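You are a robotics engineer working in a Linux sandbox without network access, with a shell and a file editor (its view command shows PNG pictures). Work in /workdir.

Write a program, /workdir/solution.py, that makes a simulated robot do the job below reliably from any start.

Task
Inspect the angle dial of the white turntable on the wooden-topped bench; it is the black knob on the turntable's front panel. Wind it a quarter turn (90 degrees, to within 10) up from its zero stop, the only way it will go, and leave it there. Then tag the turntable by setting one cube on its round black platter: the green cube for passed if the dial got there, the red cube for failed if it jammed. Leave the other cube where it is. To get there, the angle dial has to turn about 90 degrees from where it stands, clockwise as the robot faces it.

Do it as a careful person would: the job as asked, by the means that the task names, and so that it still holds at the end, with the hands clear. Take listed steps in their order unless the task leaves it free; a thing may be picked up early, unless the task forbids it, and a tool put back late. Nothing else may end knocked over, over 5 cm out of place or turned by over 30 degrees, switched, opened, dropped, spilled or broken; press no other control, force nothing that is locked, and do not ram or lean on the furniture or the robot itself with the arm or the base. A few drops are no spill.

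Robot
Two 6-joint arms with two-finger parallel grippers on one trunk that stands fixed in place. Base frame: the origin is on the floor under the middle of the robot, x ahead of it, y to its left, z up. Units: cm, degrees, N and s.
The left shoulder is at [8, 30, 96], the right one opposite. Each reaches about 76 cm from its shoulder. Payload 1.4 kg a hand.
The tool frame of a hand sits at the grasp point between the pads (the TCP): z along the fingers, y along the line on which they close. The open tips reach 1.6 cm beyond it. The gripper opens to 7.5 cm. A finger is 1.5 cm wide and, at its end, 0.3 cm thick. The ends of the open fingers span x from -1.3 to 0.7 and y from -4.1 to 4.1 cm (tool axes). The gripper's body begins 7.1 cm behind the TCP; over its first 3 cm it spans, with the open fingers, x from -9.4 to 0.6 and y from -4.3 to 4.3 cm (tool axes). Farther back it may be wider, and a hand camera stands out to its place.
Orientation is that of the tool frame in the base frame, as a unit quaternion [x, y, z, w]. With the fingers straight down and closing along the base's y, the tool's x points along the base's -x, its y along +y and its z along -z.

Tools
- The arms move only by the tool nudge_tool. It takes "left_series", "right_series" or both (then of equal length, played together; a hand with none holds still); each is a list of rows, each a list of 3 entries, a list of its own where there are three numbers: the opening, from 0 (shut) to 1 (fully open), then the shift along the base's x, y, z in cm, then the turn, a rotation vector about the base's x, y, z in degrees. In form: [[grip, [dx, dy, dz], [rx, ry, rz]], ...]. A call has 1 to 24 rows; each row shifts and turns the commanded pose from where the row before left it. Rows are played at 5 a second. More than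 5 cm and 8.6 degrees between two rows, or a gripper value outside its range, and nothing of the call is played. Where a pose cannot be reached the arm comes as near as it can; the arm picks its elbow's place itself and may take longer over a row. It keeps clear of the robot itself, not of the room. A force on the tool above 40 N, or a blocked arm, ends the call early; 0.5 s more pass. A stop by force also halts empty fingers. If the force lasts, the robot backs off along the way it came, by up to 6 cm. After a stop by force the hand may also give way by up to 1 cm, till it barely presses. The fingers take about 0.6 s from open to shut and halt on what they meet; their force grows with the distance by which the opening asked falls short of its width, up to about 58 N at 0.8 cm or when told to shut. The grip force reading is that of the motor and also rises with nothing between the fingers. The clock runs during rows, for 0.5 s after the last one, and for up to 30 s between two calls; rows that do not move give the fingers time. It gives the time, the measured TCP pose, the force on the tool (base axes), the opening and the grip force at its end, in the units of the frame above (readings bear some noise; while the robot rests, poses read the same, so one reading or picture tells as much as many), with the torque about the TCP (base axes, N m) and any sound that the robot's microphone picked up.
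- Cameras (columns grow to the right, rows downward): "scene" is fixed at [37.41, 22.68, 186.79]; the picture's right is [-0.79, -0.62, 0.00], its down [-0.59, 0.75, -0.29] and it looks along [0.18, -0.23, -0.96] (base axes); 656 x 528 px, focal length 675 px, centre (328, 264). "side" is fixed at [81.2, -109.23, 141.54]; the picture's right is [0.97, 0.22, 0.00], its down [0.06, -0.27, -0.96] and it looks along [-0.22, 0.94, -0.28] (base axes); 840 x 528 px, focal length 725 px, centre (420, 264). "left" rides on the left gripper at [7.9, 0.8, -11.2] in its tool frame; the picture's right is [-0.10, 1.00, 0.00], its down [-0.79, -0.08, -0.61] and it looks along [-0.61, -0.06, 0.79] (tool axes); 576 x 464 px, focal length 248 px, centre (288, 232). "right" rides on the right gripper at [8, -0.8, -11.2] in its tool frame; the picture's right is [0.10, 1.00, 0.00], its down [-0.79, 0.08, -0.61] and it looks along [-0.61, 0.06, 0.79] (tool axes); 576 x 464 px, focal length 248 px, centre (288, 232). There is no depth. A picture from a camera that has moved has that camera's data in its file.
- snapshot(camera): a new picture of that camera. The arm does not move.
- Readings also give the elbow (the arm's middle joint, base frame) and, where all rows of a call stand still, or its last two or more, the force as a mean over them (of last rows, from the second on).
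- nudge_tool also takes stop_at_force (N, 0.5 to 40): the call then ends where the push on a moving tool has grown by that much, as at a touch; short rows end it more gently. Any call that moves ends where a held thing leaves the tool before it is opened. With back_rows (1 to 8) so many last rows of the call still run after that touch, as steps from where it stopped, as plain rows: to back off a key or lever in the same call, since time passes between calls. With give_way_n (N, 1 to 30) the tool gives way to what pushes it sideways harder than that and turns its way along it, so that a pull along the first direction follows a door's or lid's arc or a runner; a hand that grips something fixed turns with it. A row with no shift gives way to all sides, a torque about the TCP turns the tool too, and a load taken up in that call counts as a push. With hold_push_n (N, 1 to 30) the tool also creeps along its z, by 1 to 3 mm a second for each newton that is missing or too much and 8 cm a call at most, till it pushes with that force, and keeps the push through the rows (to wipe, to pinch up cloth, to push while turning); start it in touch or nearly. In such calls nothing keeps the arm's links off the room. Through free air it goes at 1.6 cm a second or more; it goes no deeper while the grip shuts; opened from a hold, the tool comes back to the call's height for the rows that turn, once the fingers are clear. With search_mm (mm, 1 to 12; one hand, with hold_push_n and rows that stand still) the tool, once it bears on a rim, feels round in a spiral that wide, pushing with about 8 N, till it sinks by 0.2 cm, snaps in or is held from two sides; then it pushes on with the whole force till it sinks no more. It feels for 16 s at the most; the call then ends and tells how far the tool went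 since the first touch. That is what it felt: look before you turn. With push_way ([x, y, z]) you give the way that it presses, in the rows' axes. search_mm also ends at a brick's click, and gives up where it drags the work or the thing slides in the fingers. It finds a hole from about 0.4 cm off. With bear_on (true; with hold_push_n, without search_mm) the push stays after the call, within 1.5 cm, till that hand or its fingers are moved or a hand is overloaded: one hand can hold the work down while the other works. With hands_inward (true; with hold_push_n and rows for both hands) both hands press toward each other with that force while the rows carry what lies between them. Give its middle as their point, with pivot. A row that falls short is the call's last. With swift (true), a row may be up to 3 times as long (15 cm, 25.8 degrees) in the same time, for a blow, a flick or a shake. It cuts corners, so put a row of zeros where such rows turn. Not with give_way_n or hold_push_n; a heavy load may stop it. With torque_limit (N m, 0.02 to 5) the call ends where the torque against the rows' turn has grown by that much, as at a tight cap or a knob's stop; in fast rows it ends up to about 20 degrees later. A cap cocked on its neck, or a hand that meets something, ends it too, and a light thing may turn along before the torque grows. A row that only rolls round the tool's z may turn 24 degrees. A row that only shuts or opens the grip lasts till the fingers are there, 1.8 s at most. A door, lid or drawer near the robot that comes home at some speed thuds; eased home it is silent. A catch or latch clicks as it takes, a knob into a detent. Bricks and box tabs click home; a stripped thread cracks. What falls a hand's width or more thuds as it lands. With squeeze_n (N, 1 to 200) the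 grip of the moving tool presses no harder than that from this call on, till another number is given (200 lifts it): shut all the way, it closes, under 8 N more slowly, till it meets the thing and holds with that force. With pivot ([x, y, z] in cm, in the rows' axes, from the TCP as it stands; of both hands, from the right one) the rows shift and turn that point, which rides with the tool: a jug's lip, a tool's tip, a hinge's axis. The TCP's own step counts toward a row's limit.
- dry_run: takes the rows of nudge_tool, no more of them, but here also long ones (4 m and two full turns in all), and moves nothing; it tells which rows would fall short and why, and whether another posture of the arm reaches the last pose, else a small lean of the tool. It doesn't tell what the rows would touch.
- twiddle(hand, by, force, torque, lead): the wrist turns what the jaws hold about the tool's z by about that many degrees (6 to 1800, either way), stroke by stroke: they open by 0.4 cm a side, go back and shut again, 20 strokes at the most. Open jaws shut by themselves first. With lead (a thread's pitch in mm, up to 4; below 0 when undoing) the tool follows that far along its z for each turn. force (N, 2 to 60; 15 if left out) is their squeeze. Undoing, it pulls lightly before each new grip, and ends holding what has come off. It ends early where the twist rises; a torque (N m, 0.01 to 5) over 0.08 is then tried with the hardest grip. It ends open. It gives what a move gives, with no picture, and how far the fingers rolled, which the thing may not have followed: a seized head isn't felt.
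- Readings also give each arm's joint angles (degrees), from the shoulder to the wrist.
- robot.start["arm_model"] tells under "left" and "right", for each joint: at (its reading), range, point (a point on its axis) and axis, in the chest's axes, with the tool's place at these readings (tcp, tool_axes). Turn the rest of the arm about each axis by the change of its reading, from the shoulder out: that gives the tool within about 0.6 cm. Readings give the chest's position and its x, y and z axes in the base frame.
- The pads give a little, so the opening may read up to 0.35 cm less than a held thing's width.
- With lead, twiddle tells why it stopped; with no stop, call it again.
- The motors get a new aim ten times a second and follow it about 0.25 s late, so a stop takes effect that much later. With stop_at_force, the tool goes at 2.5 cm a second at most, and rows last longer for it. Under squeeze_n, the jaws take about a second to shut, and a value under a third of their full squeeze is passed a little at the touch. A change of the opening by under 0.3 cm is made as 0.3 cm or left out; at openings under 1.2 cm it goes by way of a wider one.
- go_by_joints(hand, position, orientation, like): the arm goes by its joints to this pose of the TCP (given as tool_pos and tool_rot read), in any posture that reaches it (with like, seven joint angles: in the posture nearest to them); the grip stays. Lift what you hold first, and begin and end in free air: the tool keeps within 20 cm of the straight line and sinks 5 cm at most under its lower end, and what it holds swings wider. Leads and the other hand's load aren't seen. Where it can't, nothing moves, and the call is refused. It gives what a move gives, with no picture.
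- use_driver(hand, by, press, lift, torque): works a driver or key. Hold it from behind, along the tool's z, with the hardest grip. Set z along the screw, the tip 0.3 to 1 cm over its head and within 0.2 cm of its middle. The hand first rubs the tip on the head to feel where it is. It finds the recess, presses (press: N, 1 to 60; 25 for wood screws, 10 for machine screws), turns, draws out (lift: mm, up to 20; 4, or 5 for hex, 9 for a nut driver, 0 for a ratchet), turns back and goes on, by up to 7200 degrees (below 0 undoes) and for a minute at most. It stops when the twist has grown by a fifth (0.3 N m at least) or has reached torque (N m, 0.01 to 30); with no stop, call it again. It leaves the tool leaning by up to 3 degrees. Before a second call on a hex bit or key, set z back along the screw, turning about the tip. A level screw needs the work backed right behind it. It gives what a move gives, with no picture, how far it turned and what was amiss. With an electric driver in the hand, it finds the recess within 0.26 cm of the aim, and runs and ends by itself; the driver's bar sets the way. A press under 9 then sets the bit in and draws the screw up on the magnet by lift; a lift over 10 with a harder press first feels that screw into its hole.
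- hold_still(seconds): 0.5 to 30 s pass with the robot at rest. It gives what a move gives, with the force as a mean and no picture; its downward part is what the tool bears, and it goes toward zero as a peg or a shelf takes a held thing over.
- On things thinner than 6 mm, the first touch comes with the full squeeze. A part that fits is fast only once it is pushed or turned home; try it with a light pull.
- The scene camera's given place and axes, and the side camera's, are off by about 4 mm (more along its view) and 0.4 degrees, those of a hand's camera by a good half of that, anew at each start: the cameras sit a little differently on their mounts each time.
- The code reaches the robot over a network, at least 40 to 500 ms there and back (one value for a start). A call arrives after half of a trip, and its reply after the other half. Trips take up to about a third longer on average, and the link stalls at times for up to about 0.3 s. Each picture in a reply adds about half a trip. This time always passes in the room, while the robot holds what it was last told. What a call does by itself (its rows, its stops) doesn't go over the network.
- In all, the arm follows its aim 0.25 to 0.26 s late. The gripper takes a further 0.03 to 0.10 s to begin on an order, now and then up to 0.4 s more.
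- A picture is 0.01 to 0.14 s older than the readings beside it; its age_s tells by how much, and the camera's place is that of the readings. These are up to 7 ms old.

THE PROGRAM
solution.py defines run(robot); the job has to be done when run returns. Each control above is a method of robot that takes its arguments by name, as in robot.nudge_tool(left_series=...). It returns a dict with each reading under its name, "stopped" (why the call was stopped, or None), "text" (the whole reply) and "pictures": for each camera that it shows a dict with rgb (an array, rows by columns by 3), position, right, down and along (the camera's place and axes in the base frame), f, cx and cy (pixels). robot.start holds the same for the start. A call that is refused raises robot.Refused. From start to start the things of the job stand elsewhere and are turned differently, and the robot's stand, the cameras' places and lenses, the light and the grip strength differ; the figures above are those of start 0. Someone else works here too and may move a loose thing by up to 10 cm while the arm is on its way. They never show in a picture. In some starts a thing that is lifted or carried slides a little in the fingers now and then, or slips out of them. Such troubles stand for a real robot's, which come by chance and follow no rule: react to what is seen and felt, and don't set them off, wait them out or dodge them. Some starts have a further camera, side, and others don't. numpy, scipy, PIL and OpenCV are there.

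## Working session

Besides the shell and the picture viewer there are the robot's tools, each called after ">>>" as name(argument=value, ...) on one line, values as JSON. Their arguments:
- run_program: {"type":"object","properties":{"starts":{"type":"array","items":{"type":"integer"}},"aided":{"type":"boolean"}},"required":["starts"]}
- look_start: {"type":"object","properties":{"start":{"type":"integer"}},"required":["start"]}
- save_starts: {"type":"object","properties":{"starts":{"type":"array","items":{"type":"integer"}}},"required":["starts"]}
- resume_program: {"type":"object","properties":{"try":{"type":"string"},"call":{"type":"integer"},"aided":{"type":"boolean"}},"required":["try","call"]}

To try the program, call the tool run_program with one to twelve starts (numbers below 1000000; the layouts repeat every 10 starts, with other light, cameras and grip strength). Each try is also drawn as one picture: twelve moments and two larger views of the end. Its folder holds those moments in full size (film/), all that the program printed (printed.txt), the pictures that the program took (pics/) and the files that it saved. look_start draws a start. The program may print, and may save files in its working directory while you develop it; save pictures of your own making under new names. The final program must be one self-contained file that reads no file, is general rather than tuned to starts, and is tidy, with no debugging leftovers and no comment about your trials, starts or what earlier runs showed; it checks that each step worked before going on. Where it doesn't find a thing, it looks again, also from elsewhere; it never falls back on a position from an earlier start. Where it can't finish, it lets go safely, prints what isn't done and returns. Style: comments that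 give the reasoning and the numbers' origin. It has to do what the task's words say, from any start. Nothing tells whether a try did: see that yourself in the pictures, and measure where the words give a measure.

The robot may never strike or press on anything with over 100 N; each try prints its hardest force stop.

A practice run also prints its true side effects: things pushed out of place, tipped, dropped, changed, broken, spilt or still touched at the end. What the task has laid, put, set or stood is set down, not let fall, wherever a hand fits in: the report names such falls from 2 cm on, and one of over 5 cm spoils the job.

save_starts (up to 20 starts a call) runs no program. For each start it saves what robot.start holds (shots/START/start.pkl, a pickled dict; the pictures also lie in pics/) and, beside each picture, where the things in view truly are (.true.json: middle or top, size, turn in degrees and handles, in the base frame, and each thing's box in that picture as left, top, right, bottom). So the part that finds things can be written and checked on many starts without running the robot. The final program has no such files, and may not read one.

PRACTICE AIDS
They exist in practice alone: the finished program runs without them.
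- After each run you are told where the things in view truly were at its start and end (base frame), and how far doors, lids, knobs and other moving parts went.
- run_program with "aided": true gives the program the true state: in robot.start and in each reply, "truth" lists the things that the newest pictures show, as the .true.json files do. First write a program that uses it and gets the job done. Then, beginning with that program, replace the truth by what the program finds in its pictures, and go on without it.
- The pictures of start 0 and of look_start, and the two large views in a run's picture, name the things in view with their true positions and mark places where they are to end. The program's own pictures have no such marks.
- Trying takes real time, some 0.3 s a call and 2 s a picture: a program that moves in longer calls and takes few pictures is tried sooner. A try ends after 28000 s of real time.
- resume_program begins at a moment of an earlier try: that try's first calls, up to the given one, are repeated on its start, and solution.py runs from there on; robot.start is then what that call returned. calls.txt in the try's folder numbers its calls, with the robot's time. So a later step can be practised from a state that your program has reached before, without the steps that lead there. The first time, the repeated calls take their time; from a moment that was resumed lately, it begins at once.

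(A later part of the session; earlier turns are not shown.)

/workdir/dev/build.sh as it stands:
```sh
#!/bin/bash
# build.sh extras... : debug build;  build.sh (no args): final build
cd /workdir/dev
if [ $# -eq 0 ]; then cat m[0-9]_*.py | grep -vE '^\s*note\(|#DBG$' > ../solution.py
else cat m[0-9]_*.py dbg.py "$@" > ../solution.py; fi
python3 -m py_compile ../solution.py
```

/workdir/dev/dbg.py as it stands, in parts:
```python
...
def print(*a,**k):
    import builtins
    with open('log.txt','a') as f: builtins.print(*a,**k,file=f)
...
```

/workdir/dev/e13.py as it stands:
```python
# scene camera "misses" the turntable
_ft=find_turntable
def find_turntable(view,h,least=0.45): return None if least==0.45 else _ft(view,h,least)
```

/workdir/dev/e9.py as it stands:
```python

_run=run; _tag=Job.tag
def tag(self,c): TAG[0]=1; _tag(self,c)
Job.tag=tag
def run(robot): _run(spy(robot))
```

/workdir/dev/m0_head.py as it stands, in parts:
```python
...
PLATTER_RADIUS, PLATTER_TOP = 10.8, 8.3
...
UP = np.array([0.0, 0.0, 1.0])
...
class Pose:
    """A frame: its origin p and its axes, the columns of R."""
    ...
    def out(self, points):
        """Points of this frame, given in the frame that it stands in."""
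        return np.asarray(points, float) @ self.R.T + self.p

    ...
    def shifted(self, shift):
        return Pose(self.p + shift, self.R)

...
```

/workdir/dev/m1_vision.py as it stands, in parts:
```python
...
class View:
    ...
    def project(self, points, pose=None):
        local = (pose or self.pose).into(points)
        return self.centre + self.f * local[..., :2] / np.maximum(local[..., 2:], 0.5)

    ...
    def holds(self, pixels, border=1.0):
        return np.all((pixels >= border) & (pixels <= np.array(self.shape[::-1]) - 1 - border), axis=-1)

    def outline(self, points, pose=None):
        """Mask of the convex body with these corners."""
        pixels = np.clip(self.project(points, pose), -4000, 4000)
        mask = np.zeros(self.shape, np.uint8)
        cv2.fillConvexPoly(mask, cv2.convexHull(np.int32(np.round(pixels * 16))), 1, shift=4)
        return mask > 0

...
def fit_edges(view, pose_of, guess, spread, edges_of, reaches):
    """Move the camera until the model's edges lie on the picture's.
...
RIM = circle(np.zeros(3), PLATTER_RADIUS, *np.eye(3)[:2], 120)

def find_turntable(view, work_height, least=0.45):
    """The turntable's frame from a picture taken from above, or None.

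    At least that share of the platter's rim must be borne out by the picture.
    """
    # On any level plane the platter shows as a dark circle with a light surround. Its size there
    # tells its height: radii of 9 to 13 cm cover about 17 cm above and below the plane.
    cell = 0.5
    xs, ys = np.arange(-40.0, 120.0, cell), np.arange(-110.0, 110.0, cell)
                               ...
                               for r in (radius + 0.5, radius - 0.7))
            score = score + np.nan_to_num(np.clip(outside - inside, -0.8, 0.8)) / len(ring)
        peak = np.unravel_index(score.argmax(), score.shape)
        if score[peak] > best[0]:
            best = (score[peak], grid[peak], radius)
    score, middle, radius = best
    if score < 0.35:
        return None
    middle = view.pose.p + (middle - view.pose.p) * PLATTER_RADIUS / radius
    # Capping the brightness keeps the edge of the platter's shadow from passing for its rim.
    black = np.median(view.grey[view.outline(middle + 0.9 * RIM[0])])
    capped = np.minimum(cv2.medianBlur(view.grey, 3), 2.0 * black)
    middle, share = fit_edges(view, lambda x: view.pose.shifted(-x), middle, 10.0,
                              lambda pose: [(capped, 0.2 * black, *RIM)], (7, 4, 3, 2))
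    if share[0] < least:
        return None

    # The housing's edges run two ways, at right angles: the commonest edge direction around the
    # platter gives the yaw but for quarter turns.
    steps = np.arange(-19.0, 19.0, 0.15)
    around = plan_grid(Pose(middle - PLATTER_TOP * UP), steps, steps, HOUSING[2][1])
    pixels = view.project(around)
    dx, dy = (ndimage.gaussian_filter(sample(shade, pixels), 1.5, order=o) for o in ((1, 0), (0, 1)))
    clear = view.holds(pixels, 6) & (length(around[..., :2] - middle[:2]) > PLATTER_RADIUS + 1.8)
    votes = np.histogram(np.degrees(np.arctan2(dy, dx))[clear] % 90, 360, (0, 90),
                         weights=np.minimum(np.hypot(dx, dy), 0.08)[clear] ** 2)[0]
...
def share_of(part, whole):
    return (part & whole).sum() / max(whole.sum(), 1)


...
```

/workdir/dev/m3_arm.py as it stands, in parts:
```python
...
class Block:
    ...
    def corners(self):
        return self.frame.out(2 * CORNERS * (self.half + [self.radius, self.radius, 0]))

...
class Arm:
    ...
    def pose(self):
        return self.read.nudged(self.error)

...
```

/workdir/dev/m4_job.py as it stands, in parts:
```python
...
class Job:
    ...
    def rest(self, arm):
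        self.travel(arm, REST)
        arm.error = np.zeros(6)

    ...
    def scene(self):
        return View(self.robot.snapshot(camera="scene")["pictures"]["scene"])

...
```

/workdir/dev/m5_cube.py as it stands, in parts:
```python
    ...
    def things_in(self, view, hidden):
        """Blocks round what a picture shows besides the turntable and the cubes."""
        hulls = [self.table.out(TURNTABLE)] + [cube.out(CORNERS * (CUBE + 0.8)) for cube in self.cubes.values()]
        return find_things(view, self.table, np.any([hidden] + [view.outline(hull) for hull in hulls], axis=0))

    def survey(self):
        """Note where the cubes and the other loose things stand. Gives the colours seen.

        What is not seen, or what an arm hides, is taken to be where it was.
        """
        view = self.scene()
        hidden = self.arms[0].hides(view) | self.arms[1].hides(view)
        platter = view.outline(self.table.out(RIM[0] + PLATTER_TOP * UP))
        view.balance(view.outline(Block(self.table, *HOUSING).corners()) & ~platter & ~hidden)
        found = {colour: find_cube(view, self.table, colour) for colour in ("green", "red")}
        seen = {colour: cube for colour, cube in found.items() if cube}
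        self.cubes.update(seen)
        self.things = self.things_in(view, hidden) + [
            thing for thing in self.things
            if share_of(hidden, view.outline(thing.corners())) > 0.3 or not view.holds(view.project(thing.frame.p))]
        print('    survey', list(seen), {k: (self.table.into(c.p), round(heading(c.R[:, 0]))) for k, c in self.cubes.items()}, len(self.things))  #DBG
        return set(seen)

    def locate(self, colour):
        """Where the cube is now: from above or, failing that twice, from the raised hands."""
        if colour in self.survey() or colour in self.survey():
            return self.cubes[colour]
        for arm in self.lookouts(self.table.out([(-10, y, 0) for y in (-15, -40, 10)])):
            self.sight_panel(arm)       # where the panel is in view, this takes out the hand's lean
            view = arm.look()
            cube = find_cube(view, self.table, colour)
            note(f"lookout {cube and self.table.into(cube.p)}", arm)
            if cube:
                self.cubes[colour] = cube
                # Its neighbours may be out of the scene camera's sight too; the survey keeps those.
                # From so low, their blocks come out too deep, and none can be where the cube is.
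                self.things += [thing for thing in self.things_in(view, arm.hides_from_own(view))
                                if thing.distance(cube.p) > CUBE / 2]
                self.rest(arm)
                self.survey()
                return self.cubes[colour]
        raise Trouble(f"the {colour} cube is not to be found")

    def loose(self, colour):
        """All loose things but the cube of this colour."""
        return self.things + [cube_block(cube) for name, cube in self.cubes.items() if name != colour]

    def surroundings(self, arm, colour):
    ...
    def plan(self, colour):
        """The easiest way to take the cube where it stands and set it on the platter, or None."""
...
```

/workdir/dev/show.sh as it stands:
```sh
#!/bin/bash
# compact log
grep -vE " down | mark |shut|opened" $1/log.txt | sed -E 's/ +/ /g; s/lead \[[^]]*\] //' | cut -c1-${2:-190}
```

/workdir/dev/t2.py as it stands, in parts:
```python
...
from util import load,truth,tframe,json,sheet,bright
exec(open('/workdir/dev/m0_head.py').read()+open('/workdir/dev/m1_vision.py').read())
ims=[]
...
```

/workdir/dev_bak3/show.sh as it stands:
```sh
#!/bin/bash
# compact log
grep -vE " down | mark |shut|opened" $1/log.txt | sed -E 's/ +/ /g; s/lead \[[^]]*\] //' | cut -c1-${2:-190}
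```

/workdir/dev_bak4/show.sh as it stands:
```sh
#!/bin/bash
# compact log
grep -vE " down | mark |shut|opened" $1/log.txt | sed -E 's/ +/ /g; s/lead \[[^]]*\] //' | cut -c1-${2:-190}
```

```bash
cd /workdir; dev/show.sh runs/028_start1012 200
```

```text
 true [([56.4, -17.9, 92.5], 159.0, 0), ([52.0, -27.0, 92.5], -180.0, 0)]
 placed table True (array([65.24, 2.88, 87.64]), 1.4592464221818577)
 placed table True (array([65.97, 2.62, 89.04]), 1.407272955684304)
 true [([56.4, -17.9, 92.5], 159.0, 0), ([52.0, -27.0, 92.5], -180.0, 0)]
 survey ['green', 'red'] {'green': (array([-10.9 , -21.11, 2.5 ]), -20), 'red': (array([-15.55, -30.19, 2.5 ]), 1)} 7
 19.8 l zero -59.5 p [45.2 9.48 93.95] err [ 0.05 0.51 -0.2 -0.62 -2.95 -0.52] F [-1.9 0.4 1.8] w 7.5 0.0 [-0.0]
 settled [-0.09 0.05 0.04 0.21 -0. 0.09] [-3.6 0.4 -0.4]
 settled [-0.03 0.05 0.02 0.03 0.14 -0.07] [ 1.5 -0.4 3.2]
 41.0 l turned p [49.75 10.09 92.38] err [ 0.13 0.87 0.09 -0.14 -3.79 -0.78] F [-3.6 3.5 1.6] w 2.79 10.4 [42.4]
 45.6 l angle 42.3 p [44.76 9.61 94.24] err [ 0.06 0.48 -0.24 -0.8 -2.88 -0.66] F [ 4.7 -5.3 -0.3] w 4.19 0.0 [42.4]
 settled [-0.03 0.01 0.12 0.41 -0.17 -0.2 ] [-1.7 1.6 -1.1]
 settled [-0.08 -0.01 -0.01 0.07 0.12 0.12] [0.5 0.4 2.1]
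 [sound] [('heard', 'click')]
 67.5 l turned p [49.8 10.14 92.5 ] err [ 0.12 0.9 0.13 -0.05 -3.51 -0.82] F [ 0.7 -2.3 1.5] w 2.77 11.3 [89.5]
 72.2 l angle 89.4 p [44.58 9.69 93.96] err [ 0.03 0.51 -0.24 -0.56 -2.65 -0.57] F [ 3.7 -3.3 -1.1] w 4.17 0.1 [89.6]
The dial got to 89 degrees.
 true [([56.4, -17.9, 92.5], 159.0, 0), ([52.0, -27.0, 92.5], -180.0, 0)]
 survey ['green', 'red'] {'green': (array([-10.91, -21.12, 2.5 ]), -21), 'red': (array([-15.55, -30.19, 2.5 ]), 1)} 9
plan right cost 7.1 cube [-10.91 -21.12 2.5 ] yaw -22 pitch 24>24>28 w 6.4 shift [0. 0.] place [-2.55 -1.12 11.5 ] slack [41, 29, 37]
 86.2 r standoff p [ 48.08 -16.07 99.65] err [0. 0. 0. 0. 0. 0.] F [-1. -0.9 1.1] w 7.5 0.0 ([56.4, -17.9, 92.5], 159.0, 0)
 true [([56.4, -17.9, 92.5], 159.0, 0), ([52.0, -27.0, 92.5], -180.0, 0)]
 survey ['green', 'red'] {'green': (array([-10.92, -21.11, 2.5 ]), -20), 'red': (array([-15.55, -30.2 , 2.5 ]), 1)} 11
 86.2 r aligned p [ 47.49 -17.05 98.6 ] err [-0.59 -0.98 -1.05 0.14 -0.25 -0.26] F [-1. -0.9 1.1] w 7.5 0.0 ([56.4, -17.9, 92.5], 159.0, 0)
 88.7 r aligned p [ 50.93 -17.12 95.32] err [-0.78 -0.85 -1. 0.42 -0.31 0.6 ] F [-3.4 -1.5 0.5] w 6.4 0.1 ([56.4, -17.9, 92.5], 159.0, 0)
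 90.5 r aligned p [ 51.85 -18.27 94.58] err [-1.06 -0.84 -0.89 0.15 0.28 1.8 ] F [-9.7 -6. 1.8] w 6.33 0.0 ([56.6, -18.0, 92.5], 156.0, 0)
 [stopped] stopped in row 5 (right hand): the force on the tool passed its limit [24.5, 29.69, 100.34] [52.73, -18.08, 95.18]
Starting over with the cube, as the arm did not get through its move: stopped in row 5 (right hand): the force on the tool passed its limit at 44 N (the readings are from after the stop); the commande
 true [([56.9, -18.3, 92.5], 154.0, 0), ([52.0, -27.0, 92.5], -180.0, 0)]
 survey ['green', 'red'] {'green': (array([-10.45, -21.51, 2.5 ]), 63), 'red': (array([-15.56, -30.19, 2.5 ]), 1)} 13
plan right cost 11.7 cube [-10.45 -21.51 2.5 ] yaw -28 pitch 40>40>28 w 6.4 shift [0. 0.] place [-2.55 -1.12 11.5 ] slack [47, 28, 37]
 109.5 r standoff p [ 51.14 -16.45 101.08] err [0. 0. 0. 0. 0. 0.] F [0.3 1.3 1.6] w 6.4 0.1 ([56.9, -18.3, 92.5], 154.0, 0)
 true [([56.9, -18.3, 92.5], 154.0, 0), ([52.0, -27.0, 92.5], -180.0, 0)]
 survey ['green', 'red'] {'green': (array([-10.44, -21.5 , 2.5 ]), -26), 'red': (array([-15.55, -30.2 , 2.5 ]), 1)} 15
 109.5 r aligned p [ 50.32 -17.2 99.97] err [-0.82 -0.75 -1.11 0.15 -0.82 -0.59] F [0.3 1.3 1.6] w 6.4 0.1 ([56.9, -18.3, 92.5], 154.0, 0)
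 112.0 r aligned p [ 52.95 -17.4 96.52] err [-0.92 -0.73 -1.09 0.41 -0.6 -0.02] F [-4.5 -2.3 -0.4] w 6.4 0.2 ([56.9, -18.3, 92.5], 154.0, 0)
 113.7 r aligned p [ 54.57 -17.98 95.09] err [-0.88 -0.74 -1.03 0.62 -0.27 0.32] F [-5.1 -1.9 -0.7] w 6.4 0.0 ([56.9, -18.3, 92.5], 154.0, 0)
 115.5 r aligned p [ 55.68 -18.9 93.3 ] err [-0.88 -0.8 -0.95 0.34 -0.33 -0.61] F [-6.8 -2.7 2.3] w 6.39 0.1 ([56.9, -18.3, 92.5], 154.0, 0)
 settled [-0.57 -0.1 -0.89 -1.16 2.34 0.8 ] [-3.2 -2.1 3.3]
Starting over with the cube, as the arm did not get through its move: it falls short.
 true [([56.9, -18.3, 92.5], 154.0, 0), ([52.0, -27.0, 92.5], -180.0, 0)]
 survey ['green', 'red'] {'green': (array([-10.44, -21.51, 2.5 ]), 63), 'red': (array([-15.56, -30.19, 2.5 ]), 1)} 17
plan right cost 13.6 cube [-10.44 -21.51 2.5 ] yaw -16 pitch 36>36>28 w 7.5 shift [0. 0.] place [-2.55 -1.12 11.5 ] slack [57, 29, 37]
 135.7 r standoff p [ 50.18 -17.35 100.42] err [0. 0. 0. 0. 0. 0.] F [-3.2 -1.8 -0.4] w 6.4 0.0 ([56.9, -18.3, 92.5], 154.0, 0)
 true [([56.9, -18.3, 92.5], 154.0, 0), ([52.0, -27.0, 92.5], -180.0, 0)]
 survey ['green', 'red'] {'green': (array([-10.44, -21.51, 2.5 ]), -26), 'red': (array([-15.56, -30.2 , 2.5 ]), 1)} 19
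 135.7 r aligned p [ 49.31 -18.24 99.47] err [-0.87 -0.89 -0.95 0.39 0.38 -0.88] F [-3.2 -1.8 -0.4] w 6.4 0.0 ([56.9, -18.3, 92.5], 154.0, 0)
 138.2 r aligned p [ 52.51 -17.72 96.56] err [-0.91 -0.66 -1.03 0.44 0.04 -0.58] F [-4.7 -0.4 0. ] w 7.5 0.1 ([56.9, -18.3, 92.5], 154.0, 0)
 139.9 r aligned p [ 53.61 -18.6 94.19] err [-1.03 -0.7 -1. 0.38 -0.75 -0.19] F [-7.8 -2.6 -0.1] w 7.5 0.1 ([56.9, -18.3, 92.5], 154.0, 0)
 141.8 r aligned p [ 55.88 -19.22 93.42] err [-0.92 -0.82 -0.95 0.28 -0.66 -0.77] F [-5.6 -2.9 1.3] w 7.48 0.1 ([56.9, -18.3, 92.5], 154.0, 0)
 settled [-0.86 -0.01 -1.01 -1.77 3.1 1.03] [2. 0.2 5.5]
Starting over with the cube, as the arm did not get through its move: it falls short.
 true [([56.9, -18.3, 92.5], 154.0, 0), ([52.0, -27.0, 92.5], -180.0, 0)]
 survey ['green', 'red'] {'green': (array([-10.44, -21.51, 2.5 ]), 63), 'red': (array([-15.55, -30.19, 2.5 ]), 1)} 20
plan right cost 16.3 cube [-10.44 -21.51 2.5 ] yaw -16 pitch 16>16>20 w 7.5 shift [0. 0.] place [-3.44 -1.58 11.5 ] slack [44, 52, 58]
 162.4 r standoff p [ 48.14 -16.59 98.56] err [0. 0. 0. 0. 0. 0.] F [ 0.1 -0.8 3.3] w 7.5 0.1 ([56.9, -18.3, 92.5], 154.0, 0)
 true [([56.9, -18.3, 92.5], 154.0, 0), ([52.0, -27.0, 92.5], -180.0, 0)]
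 survey ['green', 'red'] {'green': (array([-10.44, -21.5 , 2.5 ]), 63), 'red': (array([-15.55, -30.2 , 2.5 ]), 1)} 22
 162.4 r aligned p [ 47.39 -17.51 97.6 ] err [-0.75 -0.92 -0.96 0.16 -0.28 -0.44] F [ 0.1 -0.8 3.3] w 7.5 0.1 ([56.9, -18.3, 92.5], 154.0, 0)
 165.1 r aligned p [ 50.95 -17.69 94.71] err [-0.84 -0.68 -0.87 0.59 -0.18 -1.02] F [-4.8 -2.2 -0.8] w 7.5 0.1 ([56.9, -18.3, 92.5], 154.0, 0)
 166.8 r aligned p [ 52.92 -18.79 93.57] err [-0.97 -0.81 -0.87 0.62 0.13 -0.11] F [-6.8 -2.6 0.9] w 7.48 0.1 ([56.9, -18.3, 92.5], 154.0, 0)
 [stopped] stopped in row 4 (right hand): the force on the tool passed its limit [24.49, 29.7, 100.35] [54.42, -18.63, 94.03]
Starting over with the cube, as the arm did not get through its move: stopped in row 4 (right hand): the force on the tool passed its limit at 40 N (the readings are from after the stop); the commande
 true [([56.9, -18.5, 92.5], 155.0, 0), ([52.0, -27.0, 92.5], -180.0, 0)]
 survey ['green', 'red'] {'green': (array([-10.47, -21.68, 2.5 ]), -25), 'red': (array([-15.56, -30.19, 2.5 ]), 1)} 24
plan right cost 17.8 cube [-10.47 -21.68 2.5 ] yaw -26 pitch 12>12>20 w 6.4 shift [0. 0.] place [-3.44 -1.58 11.5 ] slack [28, 38, 58]
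 186.1 r standoff p [ 47.97 -15.31 97.75] err [0. 0. 0. 0. 0. 0.] F [-0.1 1.1 3.2] w 7.5 0.0 ([56.9, -18.5, 92.5], 155.0, 0)
 true [([56.9, -18.5, 92.5], 155.0, 0), ([52.0, -27.0, 92.5], -180.0, 0)]
 survey ['green', 'red'] {'green': (array([-10.49, -21.7 , 2.5 ]), 65), 'red': (array([-15.55, -30.19, 2.5 ]), 1)} 26
 186.1 r aligned p [ 47.39 -16.2 96.9 ] err [-0.58 -0.89 -0.85 0.58 -0.14 -1.22] F [-0.1 1.1 3.2] w 7.5 0.0 ([56.9, -18.5, 92.5], 155.0, 0)
 188.6 r aligned p [ 50.65 -17.12 94.54] err [-0.79 -0.81 -0.87 0.12 -0.54 -0.7 ] F [-6.6 -2.8 1.1] w 6.39 0.0 ([56.9, -18.5, 92.5], 155.0, 0)
 190.4 r cube not seen p [ 52.13 -18.54 93.54] err [-0.79 -0.81 -0.87 0.12 -0.54 -0.7 ] F [-21.6 -7. 3.9] w 6.28 0.0 ([56.9, -18.5, 92.5], 155.0, 0)
 true [([56.9, -18.5, 92.5], 155.0, 0), ([52.0, -27.0, 92.5], -180.0, 0)]
 survey ['red'] {'green': (array([-10.49, -21.7 , 2.5 ]), 65), 'red': (array([-15.55, -30.2 , 2.5 ]), 1)} 28
 [stopped] stopped in row 4 (right hand): the force on the tool passed its limit [24.5, 29.7, 100.35] [52.74, -18.44, 94.14]
Starting over with the cube, as the arm did not get through its move: stopped in row 4 (right hand): the force on the tool passed its limit at 40 N (the readings are from after the stop); the commande
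 true [([57.2, -18.7, 92.5], 153.0, 0), ([52.0, -27.0, 92.5], -180.0, 0)]
 survey ['green', 'red'] {'green': (array([-10.18, -21.93, 2.5 ]), 63), 'red': (array([-15.56, -30.2 , 2.5 ]), 1)} 30
plan right cost 17.1 cube [-10.18 -21.93 2.5 ] yaw -29 pitch 24>24>28 w 6.4 shift [0. 0.] place [-2.55 -1.12 11.5 ] slack [36, 29, 37]
 210.0 r standoff p [ 49.59 -15.4 99.85] err [0. 0. 0. 0. 0. 0.] F [-1.2 -1.6 1.5] w 6.4 0.1 ([57.2, -18.7, 92.5], 153.0, 0)
 true [([57.2, -18.7, 92.5], 153.0, 0), ([52.0, -27.0, 92.5], -180.0, 0)]
 survey ['green', 'red'] {'green': (array([-10.18, -21.93, 2.5 ]), 62), 'red': (array([-15.56, -30.19, 2.5 ]), 1)} 32
 210.0 r aligned p [ 48.84 -16.56 98.71] err [-0.75 -1.16 -1.14 0.17 -0.86 1.13] F [-1.2 -1.6 1.5] w 6.4 0.1 ([57.2, -18.7, 92.5], 153.0, 0)
 212.4 r aligned p [ 52.34 -17.2 95.59] err [-0.74 -0.89 -1.03 0.51 -0.32 0.53] F [-4.8 -4.3 -1.5] w 6.4 0.2 ([57.2, -18.7, 92.5], 153.0, 0)
 214.1 r aligned p [ 54.23 -18.22 95.01] err [-0.81 -0.83 -0.95 0.62 -0.32 -0.01] F [-2.1 -1.1 2.9] w 6.4 0.1 ([57.2, -18.7, 92.5], 153.0, 0)
Starting over with the cube, as the arm did not get through its move: it is held back.
 true [([57.1, -18.7, 92.5], 152.0, 0), ([52.0, -27.0, 92.5], -180.0, 0)]
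 survey ['green', 'red'] {'green': (array([-10.19, -21.9 , 2.5 ]), 61), 'red': (array([-15.56, -30.19, 2.5 ]), 1)} 34
Not done: the turntable is not tagged with the green cube, as the green cube cannot be taken to the platter from where it is.
```

View /workdir/runs/028_start1012/film.png

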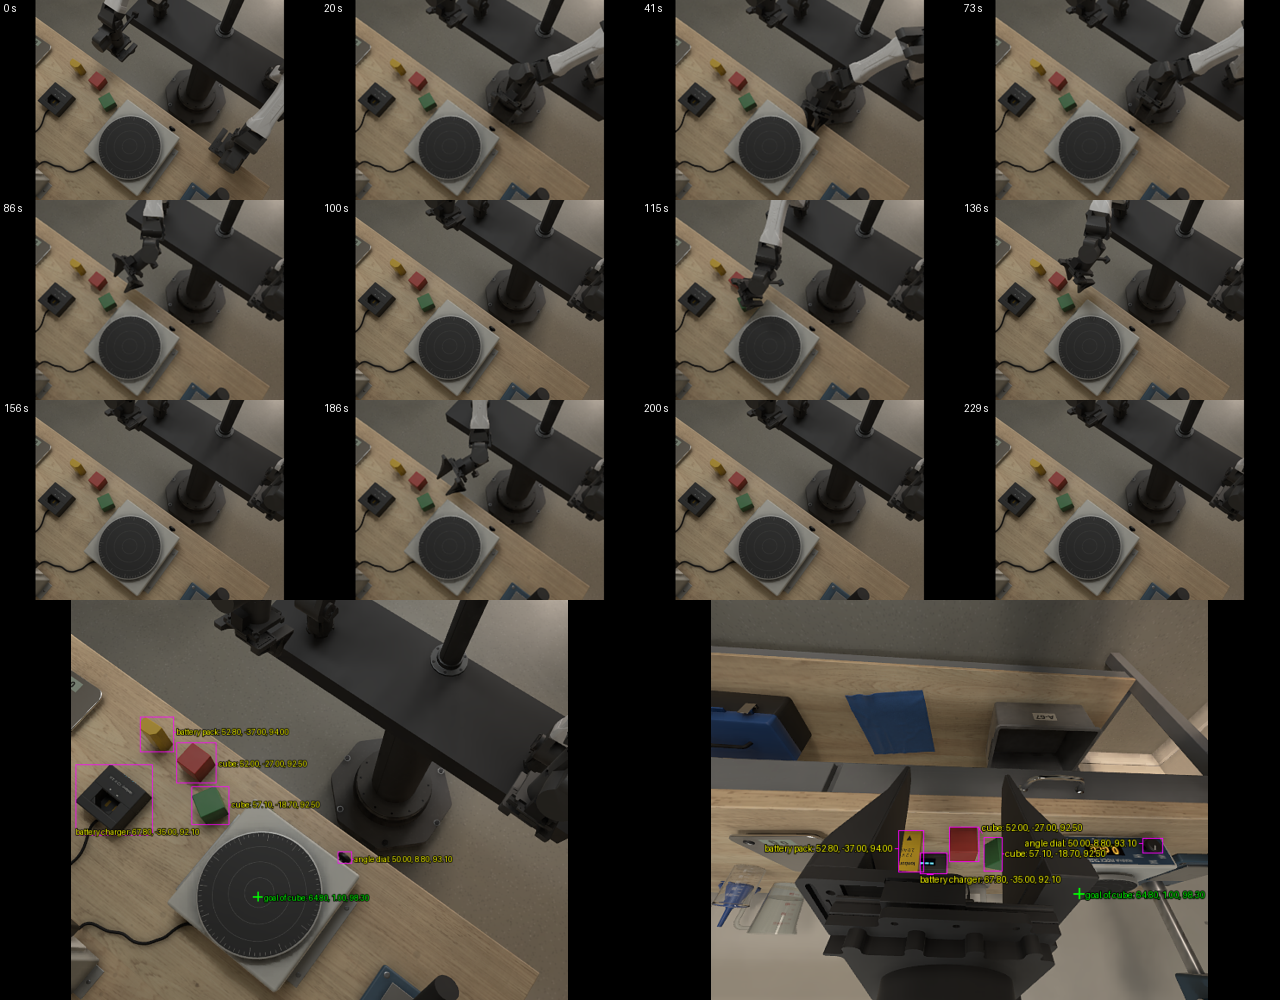

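```bash
cd /workdir; python3 - <<'E'
p='dev/m1_vision.py'
s=open(p).read()
old=s[s.index("    middle = view.pose.p + (middle - view.pose.p) * PLATTER_RADIUS / radius"):s.index("    # The housing's edges run two ways")]
new='''    middle, share = fit_platter(view, view.pose.p + (middle - view.pose.p) * PLATTER_RADIUS / radius, (7, 4, 3, 2))
    if share < least:
        return None

'''
s=s.replace(old,new)
s=s.replace('''def find_turntable(view, work_height''','''def fit_platter(view, guess, reaches):
    """The middle of the platter's top near the guess, and the share of its rim that bears this out."""
    inside = view.outline(guess + 0.9 * RIM[0])
    if not inside.any():
        return guess, 0.0
    # Capping the brightness keeps the edge of the platter's shadow from passing for its rim.
    black = np.median(view.grey[inside])
    capped = np.minimum(cv2.medianBlur(view.grey, 3), 2.0 * black)
    middle, share = fit_edges(view, lambda x: view.pose.shifted(-x), guess, 10.0,
                              lambda pose: [(capped, 0.2 * black, *RIM)], reaches)
    return middle, share[0]


def find_turntable(view, work_height''')
open(p,'w').write(s)

p='dev/m4_job.py'
s=open(p).read()
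s=s.replace('''                self.rest(arm)
                return
''','''                self.rest(arm)
                # The scene camera places the cubes, so it should place their neighbour too if it
                # can. The hand's find may be 3 cm off, which is 20 of its pixels.
                middle, share = fit_platter(self.scene(), self.table.out(PLATTER_TOP * UP), (20, 12, 7, 4, 3, 2))
                if share > 0.25:
                    self.table = Pose(middle - PLATTER_TOP * UP, self.table.R)
                print('    refit', share, self.table.p)  #DBG
                return
''')
open(p,'w').write(s)

p='dev/m5_cube.py'
s=open(p).read()
old=s[s.index("        self.things = self.things_in(view, hidden) + ["):s.index("        print('    survey'")]
new='''
        def out_of_sight(thing):
            foot = view.project(thing.frame.out(-thing.half * UP))
            return not view.holds(foot) or share_of(hidden, view.outline(thing.corners())) > 0.3

        self.things = self.things_in(view, hidden) + list(filter(out_of_sight, self.things))
'''
s=s.replace(old,new)
open(p,'w').write(s)
E
dev/build.sh e9.py e13.py
```

```text
(no output)
```

>>> run_program(starts=[1012,1014], aided=true)

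```text
start 1012: the program ran to its end; ended at 146 s after 91 calls; force stops 0; side effects: cube green tipped; picture: runs/029_start1012/film.png
truly, at the start (base frame, cm): angle dial middle [50.0, 8.8, 93.1], turned to -0.0 degrees (shut 0.0, open 120.0); cube middle [56.4, -17.9, 92.5], turned 159.0 degrees; turntable top top [64.8, 1.0, 98.3], turned -180.0 degrees; cube middle [52.0, -27.0, 92.5], turned -180.0 degrees; battery pack middle [52.8, -37.0, 94.0], turned -87.0 degrees; turntable start button middle [51.3, -7.7, 93.8], slid to -0.0 (shut 0.0, open 0.2); battery charger middle [67.8, -35.0, 92.1], turned -90.0 degrees; force probe middle [69.2, 35.0, 113.0], slid to -0.0 (shut 0.0, open 10.0); force gauge switch middle [62.8, 37.2, 119.6], turned to -18.0 degrees (shut -18.0, open 18.0); zero button middle [63.8, 32.9, 119.9], slid to -0.0 (shut 0.0, open 0.2); turntable platter middle [64.8, 1.0, 97.8], turned to 0.0 degrees (shut 0.0, open 360.0); left instrument bench drawer middle [64.4, -7.1, 77.7], slid to 0.0 (shut 0.0, open 41.5)
truly, at the end (base frame, cm): angle dial middle [50.0, 8.8, 93.1], turned to 88.9 degrees (shut 0.0, open 120.0); cube middle [56.5, -34.0, 92.5], turned -10.0 degrees; turntable top top [64.8, 1.0, 98.3], turned -180.0 degrees; battery pack middle [50.2, -38.4, 94.0], turned -70.0 degrees; cube middle [52.0, -27.0, 92.5], turned -180.0 degrees; turntable start button middle [51.3, -7.7, 93.8], slid to -0.0 (shut 0.0, open 0.2); force gauge switch middle [62.8, 37.2, 119.6], turned to -18.0 degrees (shut -18.0, open 18.0); zero button middle [63.8, 32.9, 119.9], slid to -0.0 (shut 0.0, open 0.2); battery charger middle [67.8, -35.0, 92.1], turned -90.0 degrees
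truly, parts that move: angle dial turns from 0 (shut) to 120 (open) degrees: -0 at the start, -0 to 88.9 on the way, 88.9 at the end; turntable start button slides from 0 (shut) to 2 (open) mm: -0 at the start, -0 to -0 on the way, -0 at the end; force probe slides from 0 (shut) to 100 (open) mm: -0 at the start, -0 to -0 on the way, -0 at the end; force gauge switch turns from -18 (shut) to 18 (open) degrees: -18 at the start, -18 to -18 on the way, -18 at the end; zero button slides from 0 (shut) to 2 (open) mm: -0 at the start, -0 to -0 on the way, -0 at the end; turntable platter turns from 0 (shut) to 360 (open) degrees: 0 at the start, 0 to 0 on the way, 0 at the end; left instrument bench drawer slides from 0 (shut) to 415 (open) mm: 0 at the start, 0 to 0 on the way, 0 at the end; press lever turns from 0 (shut) to 90 (open) degrees: -0 at the start, -0 to -0 on the way, -0 at the end

start 1014: the program ran to its end; ended at 131 s after 91 calls; force stops 0; side effects: none; picture: runs/029_start1014/film.png
truly, at the start (base frame, cm): angle dial middle [50.0, 8.8, 93.1], turned to -0.0 degrees (shut 0.0, open 120.0); cube middle [56.4, -20.2, 92.5], turned 128.0 degrees; turntable top top [64.8, 1.0, 98.3], turned -180.0 degrees; cube middle [52.0, -27.7, 92.5], turned -180.0 degrees; battery pack middle [52.8, -37.7, 94.0], turned -87.0 degrees; turntable start button middle [51.3, -7.7, 93.8], slid to -0.0 (shut 0.0, open 0.2); battery charger middle [67.8, -35.0, 92.1], turned -90.0 degrees; force probe middle [69.2, 35.0, 113.0], slid to -0.0 (shut 0.0, open 10.0); turntable platter middle [64.8, 1.0, 97.8], turned to 0.0 degrees (shut 0.0, open 360.0); force gauge switch middle [62.8, 37.2, 119.6], turned to -18.0 degrees (shut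 -18.0, open 18.0); zero button middle [63.8, 32.9, 119.9], slid to -0.0 (shut 0.0, open 0.2); left instrument bench drawer middle [64.4, -7.1, 77.7], slid to 0.0 (shut 0.0, open 41.5)
truly, at the end (base frame, cm): angle dial middle [50.0, 8.8, 93.1], turned to 89.7 degrees (shut 0.0, open 120.0); cube middle [63.6, -0.4, 100.8], turned 118.0 degrees; turntable top top [64.8, 1.0, 98.3], turned 180.0 degrees; cube middle [52.0, -27.7, 92.5], turned -180.0 degrees; battery pack middle [52.8, -37.7, 94.0], turned -87.0 degrees; turntable start button middle [51.3, -7.7, 93.8], slid to -0.0 (shut 0.0, open 0.2); force gauge switch middle [62.8, 37.2, 119.6], turned to -18.0 degrees (shut -18.0, open 18.0); zero button middle [63.8, 32.9, 119.9], slid to -0.0 (shut 0.0, open 0.2); battery charger middle [67.8, -35.0, 92.1], turned -90.0 degrees
truly, parts that move: angle dial turns from 0 (shut) to 120 (open) degrees: -0 at the start, -0 to 89.7 on the way, 89.7 at the end; turntable start button slides from 0 (shut) to 2 (open) mm: -0 at the start, -0 to -0 on the way, -0 at the end; force probe slides from 0 (shut) to 100 (open) mm: -0 at the start, -0 to -0 on the way, -0 at the end; turntable platter turns from 0 (shut) to 360 (open) degrees: 0 at the start, 0 to 0 on the way, -0 at the end; force gauge switch turns from -18 (shut) to 18 (open) degrees: -18 at the start, -18 to -18 on the way, -18 at the end; zero button slides from 0 (shut) to 2 (open) mm: -0 at the start, -0 to -0 on the way, -0 at the end; left instrument bench drawer slides from 0 (shut) to 415 (open) mm: 0 at the start, 0 to 0 on the way, 0 at the end; press lever turns from 0 (shut) to 90 (open) degrees: -0 at the start, -0 to -0 on the way, -0 at the end
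```

```bash
cd /workdir; dev/show.sh runs/029_start1012 200 | tail -n +1 | grep -vE "settled|turned|angle"
```

```text
 true [([56.4, -17.9, 92.5], 159.0, 0), ([52.0, -27.0, 92.5], -180.0, 0)]
 placed table True (array([65.07, 2.94, 87.8 ]), 1.6179824734903754)
 placed table True (array([65.96, 2.59, 88.99]), 1.1954790167275542)
 true [([56.4, -17.9, 92.5], 159.0, 0), ([52.0, -27.0, 92.5], -180.0, 0)]
 refit 1.0 [64.1 0.72 90.38]
 true [([56.4, -17.9, 92.5], 159.0, 0), ([52.0, -27.0, 92.5], -180.0, 0)]
 survey ['green', 'red'] {'green': (array([ -8.72, -18.74, 2.5 ]), -21), 'red': (array([-13.29, -27.76, 2.5 ]), 0)} 7
 20.8 l zero -59.5 p [43.32 7.75 95.75] err [-1.81 -1.3 1.15 -0.7 -2.94 -0.79] F [-0.9 -0.6 2.2] w 7.5 0.0 [-0.0]
 [sound] [('heard', 'click')]
The dial got to 88 degrees.
 true [([56.4, -17.9, 92.5], 159.0, 0), ([52.0, -27.0, 92.5], -180.0, 0)]
 survey ['green', 'red'] {'green': (array([ -8.73, -18.73, 2.5 ]), -21), 'red': (array([-13.28, -27.76, 2.5 ]), 0)} 6
plan right cost 22.6 cube [ -8.73 -18.73 2.5 ] yaw 44 pitch 36>36>32 w 7.5 shift [-0. -2.] place [-2.06 -1.03 11.5 ] slack [52, 28, 38]
 82.3 r standoff p [ 50.94 -22.68 101.92] err [0. 0. 0. 0. 0. 0.] F [-2.5 0.3 -0.2] w 7.5 0.0 ([52.0, -27.0, 92.5], -180.0, 0)
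 true [([56.4, -17.9, 92.5], 159.0, 0), ([52.0, -27.0, 92.5], -180.0, 0)]
 survey ['green', 'red'] {'green': (array([ -8.72, -18.72, 2.5 ]), -21), 'red': (array([-13.29, -27.76, 2.5 ]), 0)} 6
 82.3 r aligned p [ 50.18 -22.9 102.3 ] err [-0.76 -0.22 0.38 -0.02 0.27 -0.11] F [-2.5 0.3 -0.2] w 7.5 0.0 ([52.0, -27.0, 92.5], -180.0, 0)
 85.0 r cube not seen p [ 53.46 -20.91 98.26] err [-0.76 -0.22 0.38 -0.02 0.27 -0.11] F [-0.8 -0.8 1.5] w 7.5 0.1 ([56.4, -17.9, 92.5], 159.0, 0)
 true [([56.4, -17.9, 92.5], 159.0, 0), ([52.0, -27.0, 92.5], -180.0, 0)]
 survey ['green', 'red'] {'green': (array([ -8.71, -18.72, 2.5 ]), -21), 'red': (array([-13.22, -27.74, 2.5 ]), 2)} 6
 87.0 r cube not seen p [ 54.22 -19.69 95.73] err [-0.76 -0.22 0.38 -0.02 0.27 -0.11] F [-0.3 -1. 0.9] w 7.5 0.1 ([56.4, -17.9, 92.5], 159.0, 0)
 true [([56.4, -17.9, 92.5], 159.0, 0), ([52.0, -27.0, 92.5], -180.0, 0)]
 survey ['green'] {'green': (array([ -8.71, -18.72, 2.5 ]), -20), 'red': (array([-13.22, -27.74, 2.5 ]), 2)} 6
 89.2 r cube not seen p [ 55.3 -18.8 93.56] err [-0.76 -0.22 0.38 -0.02 0.27 -0.11] F [ 0.1 -0.3 2.3] w 7.5 0.1 ([56.4, -17.9, 92.5], 159.0, 0)
 true [([56.4, -17.9, 92.5], 159.0, 0), ([52.0, -27.0, 92.5], -180.0, 0)]
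 survey ['green'] {'green': (array([ -8.71, -18.71, 2.5 ]), -20), 'red': (array([-13.22, -27.74, 2.5 ]), 2)} 6
 91.9 r gripped p [ 55.36 -18.84 93.48] err [-0.76 -0.22 0.38 -0.02 0.27 -0.11] F [ 0.1 -0.5 2.6] w 4.98 26.3 ([57.4, -17.3, 92.5], 133.0, 0)
 in hand [-0.67 -0.17 0.87 0.27 -0.04 -0.23]
 94.9 r carry p [ 55.13 -20.87 105.04] err [-0.76 -0.22 0.38 -0.02 0.27 -0.11] F [4.1 0.8 0.4] w 4.98 26.0 ([57.2, -19.2, 103.9], 133.0, 2)
 in hand [ 0. 0.01 0. -0.15 0.03 -0.31]
 96.0 r carry p [ 55.08 -20.81 105.24] err [-0.76 -0.22 0.38 -0.02 0.27 -0.11] F [ 0. 0.4 -2.6] w 4.98 25.6 ([57.1, -19.1, 104.1], 134.0, 1)
 [stopped] stopped in row 5 (right hand): the held thing left the tool; the comma [26.15, 31.48, 98.97] [57.93, -14.04, 107.0]
Starting over with the cube, as the arm did not get through its move: stopped in row 5 (right hand): the held thing left the tool; the commanded pose is now the measured one.
 true [([58.9, -34.2, 92.5], -60.0, 90), ([52.0, -27.0, 92.5], -180.0, 0)]
 survey ['green', 'red'] {'green': (array([ -6.48, -35.05, 2.5 ]), 18), 'red': (array([-13.29, -27.76, 2.5 ]), 0)} 8
plan right cost 56.8 cube [ -6.48 -35.05 2.5 ] yaw -8 pitch 56>50>36 w 7.5 shift [-2. 0.] place [-3.84 -1.93 11.5 ] slack [30, 27, 38]
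 120.5 r standoff p [ 54.68 -33.95 103.28] err [0. 0. 0. 0. 0. 0.] F [-7.5 0.8 -3.3] w 7.48 0.0 ([58.9, -34.2, 92.5], -60.0, 90)
 true [([58.9, -34.2, 92.5], -60.0, 90), ([52.0, -27.0, 92.5], -180.0, 0)]
 survey ['green', 'red'] {'green': (array([ -6.47, -35.03, 2.5 ]), 18), 'red': (array([-13.29, -27.76, 2.5 ]), 1)} 8
 120.5 r aligned p [ 53.95 -34.02 103.6 ] err [-0.73 -0.07 0.32 0.09 -0.33 -0.82] F [-7.5 0.8 -3.3] w 7.48 0.0 ([58.9, -34.2, 92.5], -60.0, 90)
 123.2 r aligned p [ 56.6 -34.31 99.11] err [-0.8 -0.09 0.37 0.12 -0.78 -0.71] F [ 0.2 -0.2 1.5] w 7.48 0.0 ([58.9, -34.2, 92.5], -60.0, 90)
 125.0 r aligned p [ 57.09 -34.44 96.03] err [-0.7 -0.18 0.35 0.41 -0.19 -0.48] F [0.8 0.4 2.5] w 7.48 0.0 ([58.9, -34.2, 92.5], -60.0, 90)
 126.7 r aligned p [ 57.7 -34.56 93.58] err [-0.66 -0.38 0.32 0.64 0.06 -0.3 ] F [ 1.2 -0.7 2.8] w 7.48 0.1 ([58.9, -34.2, 92.5], -60.0, 90)
 129.1 r gripped p [ 57.73 -34.59 93.19] err [-0.66 -0.38 0.32 0.64 0.06 -0.3 ] F [-5.5 -0.4 0. ] w 4.96 27.7 ([59.7, -34.5, 92.5], 145.0, 90)
 [stopped] stopped in row 8 (right hand): the held thing left the tool; the comma [26.15, 31.49, 98.97] [56.25, -33.75, 100.36]
Starting over with the cube, as the arm did not get through its move: stopped in row 8 (right hand): the held thing left the tool; the commanded pose is now the measured one.
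 true [([56.5, -34.0, 92.5], -10.0, 90), ([52.0, -27.0, 92.5], -180.0, 0)]
 survey ['green', 'red'] {'green': (array([ -8.91, -34.76, 2.5 ]), -9), 'red': (array([-13.29, -27.76, 2.5 ]), 0)} 6
plan NONE
Not done: the turntable is not tagged with the green cube, as the green cube cannot be taken to the platter from where it is.
```

View /workdir/runs/029_start1012/film.png

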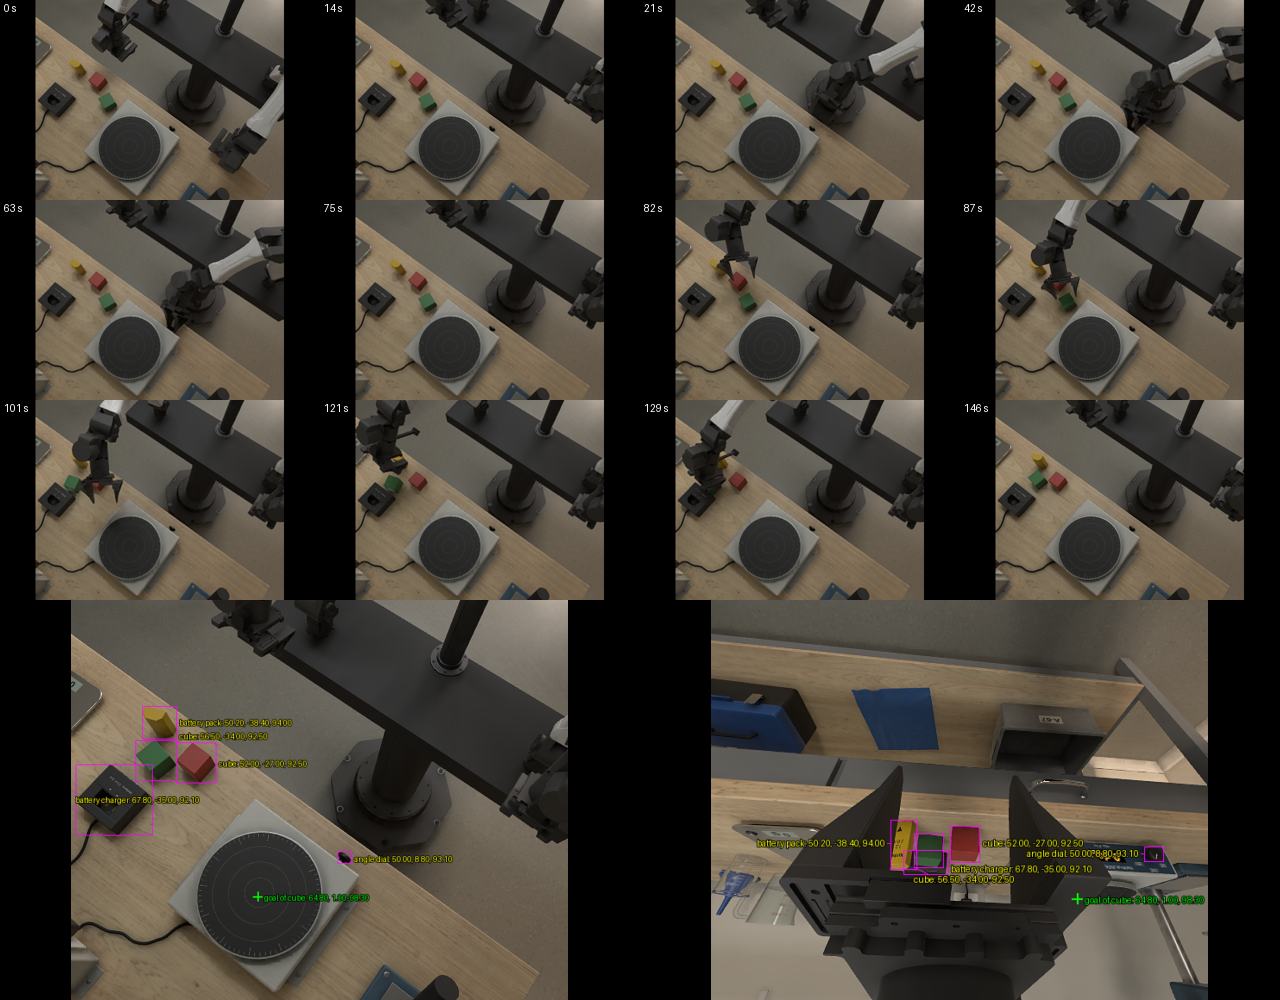

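```bash
cd /workdir; python3 - <<'E'
import glob,re
for f in sorted(glob.glob('runs/*/log.txt')):
    L=open(f).read().split('\n'); out=None
    for l in L:
        if l.startswith('plan ') and 'NONE' not in l: plan=re.search(r'yaw \S+ pitch \S+ w \S+',l); plan=plan.group(0) if plan else ''
        if 'gripped' in l:
            if out: print(*out)
            out=[f.split('/')[1],plan,'|']
        elif out and 'in hand' in l:
            v=[float(x) for x in re.findall(r'-?\d+\.?\d*',l)]
            out.append('(%.1f %.1f r%.0f)'%(v[0],v[2],v[4]) if max(abs(v[0]),abs(v[2]))>.25 or abs(v[4])>4 else '.')
        elif out and '[stopped]' in l and 'left the tool' in l: out.append('LOST '+re.search(r'row \d+',l).group(0))
        elif out and 'slipped out' in l: out.append('LOST')
        elif out and 'released' in l: out.append('ok')
    if out: print(*out)
E
```

```text
010_start1 yaw -24 pitch 40>40 w 7.5 | . ok
010_start2 yaw 45 pitch 36>32 w 7.5 | (-0.3 0.5 r2) ok
010_start9 yaw -37 pitch 24>12 w 7.5 | . ok
011_start0 yaw 20 pitch 12>12 w 6.4 | (0.5 0.2 r1) ok
011_start1 yaw -24 pitch 40>40 w 7.5 | (0.4 0.2 r0) ok
011_start3 yaw -3 pitch 12>12 w 7.5 | ok
011_start4 yaw 39 pitch 40>32 w 7.5 | . ok
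011_start5 yaw 53 pitch 56>48 w 7.5 | . ok
011_start8 yaw -20 pitch 16>16 w 7.5 | (0.2 -0.4 r4)
012_start66 yaw -20 pitch 16>16 w 7.5 | LOST row 9
012_start66 yaw -17 pitch 28>16 w 7.5 | (0.4 0.1 r-0) . . . (0.3 0.0 r0) ok
012_start67 yaw -12 pitch 32>32 w 7.5 | . . . . . . ok
012_start70 yaw 19 pitch 12>12 w 6.4 | (0.4 -0.8 r1) . . . ok
012_start72 yaw 45 pitch 36>32 w 7.5 | LOST row 11
012_start72 yaw -13 pitch 44>32 w 7.5 | . . . . . ok
012_start74 yaw 37 pitch 40>32 w 7.5 | . . . . . ok
012_start8 yaw -20 pitch 12>16 w 7.5 | . . . . . ok
015_start80 yaw 20 pitch 12>12 w 6.4 | . . . . ok
015_start81 yaw -25 pitch 40>40 w 7.5 | . . . . . ok
015_start83 yaw -3 pitch 12>12 w 7.5 | . . . . ok
015_start85 yaw 54 pitch 56>48 w 7.5 | . . . . . ok
015_start86 yaw -20 pitch 16>16 w 7.5 | . . . . . ok
015_start89 yaw -25 pitch 12>12 w 7.5 | LOST row 8
015_start89 yaw -5 pitch 12>12 w 7.5 | . . . . . ok
015_start92 yaw 45 pitch 36>28 w 7.5 | (-0.4 0.5 r-0) . . . . ok
015_start94 yaw 38 pitch 40>32 w 7.5 | . . . . . ok
017_start101 yaw -25 pitch 40>40 w 7.5 | . . . . . ok
017_start89 yaw -25 pitch 12>12 w 7.5 | . . . . . ok
017_start99 yaw -37 pitch 28>12 w 7.5 | . . . . . ok
019_start110 yaw 20 pitch 12>12>12 w 6.4 | . . . . . ok
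019_start111 yaw -24 pitch 40>40>40 w 7.5 | . . (0.4 0.3 r0) . . ok
019_start113 yaw -3 pitch 12>12>12 w 7.5 | (-0.1 0.3 r-2) . . ok
019_start114 yaw 38 pitch 40>40>32 w 7.5 | . . . . . ok
019_start115 yaw 54 pitch 56>50>48 w 7.5 | LOST row 11
019_start115 yaw 6 pitch 40>40>40 w 7.5 | LOST row 7
019_start115 yaw 5 pitch 40>40>40 w 7.5 | . . . . . ok
019_start116 yaw -20 pitch 16>16>16 w 7.5 | . . . (0.7 0.1 r1) . ok
019_start117 yaw -11 pitch 20>20>28 w 7.5 | (0.4 0.2 r-0) . . ok
019_start118 yaw -21 pitch 16>16>16 w 7.5 | . . . . ok
019_start119 yaw -25 pitch 12>12>16 w 7.5 | (-0.1 0.3 r-1) . . . . ok
025_start110 yaw 0 pitch 12>12>12 w 7.5 | LOST row 7
025_start110 yaw 1 pitch 24>24>12 w 7.5 | (0.4 0.1 r0) . . . (1.0 0.2 r2) . ok
025_start111 yaw -0 pitch 40>40>40 w 7.5 | LOST row 7
025_start111 yaw 3 pitch 24>24>28 w 7.5 | (0.6 0.2 r1) . . . . . . ok
025_start112 yaw -0 pitch 28>28>28 w 7.5 | LOST row 7
025_start112 yaw 1 pitch 40>40>32 w 7.5 | . . . . (0.5 0.3 r1) . ok
025_start118 yaw -1 pitch 12>12>12 w 7.5 | . . (1.2 -0.2 r-1) (-0.4 0.4 r2) ok
027_start1000 yaw 20 pitch 12>12>12 w 6.4 |
027_start1000 yaw -8 pitch 32>19>16 w 7.5 | . . . . . ok
027_start1001 yaw -24 pitch 40>40>40 w 7.5 |
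027_start1001 yaw -37 pitch 40>40>40 w 7.5 | . . . . . . ok
027_start1002 yaw 45 pitch 36>36>32 w 7.5 |
027_start1002 yaw -31 pitch 48>43>32 w 7.5 | (-0.8 0.8 r1) . . . . ok
027_start1004 yaw 38 pitch 40>40>32 w 7.5 |
027_start1004 yaw 10 pitch 40>40>32 w 7.5 | . . . . . ok
027_start1005 yaw 53 pitch 56>50>48 w 7.5 |
027_start1005 yaw -19 pitch 56>56>48 w 7.5 | . . . . . . . . ok
027_start1013 yaw -2 pitch 12>12>12 w 7.5 |
027_start1013 yaw 12 pitch 12>12>12 w 7.5 | . ok
028_start1010 yaw 21 pitch 12>12>12 w 7.5 | . . . . . ok
028_start1011 yaw -25 pitch 40>40>40 w 7.5 | (0.3 0.1 r-1) . . . . ok
028_start1016 yaw -21 pitch 16>16>16 w 6.4 | . . . . . ok
029_start1012 yaw 44 pitch 36>36>32 w 7.5 | (-0.7 0.9 r-0) . LOST row 5
029_start1012 yaw -8 pitch 56>50>36 w 7.5 | LOST row 8
029_start1014 yaw 39 pitch 40>40>32 w 7.5 | . . . . . ok
```

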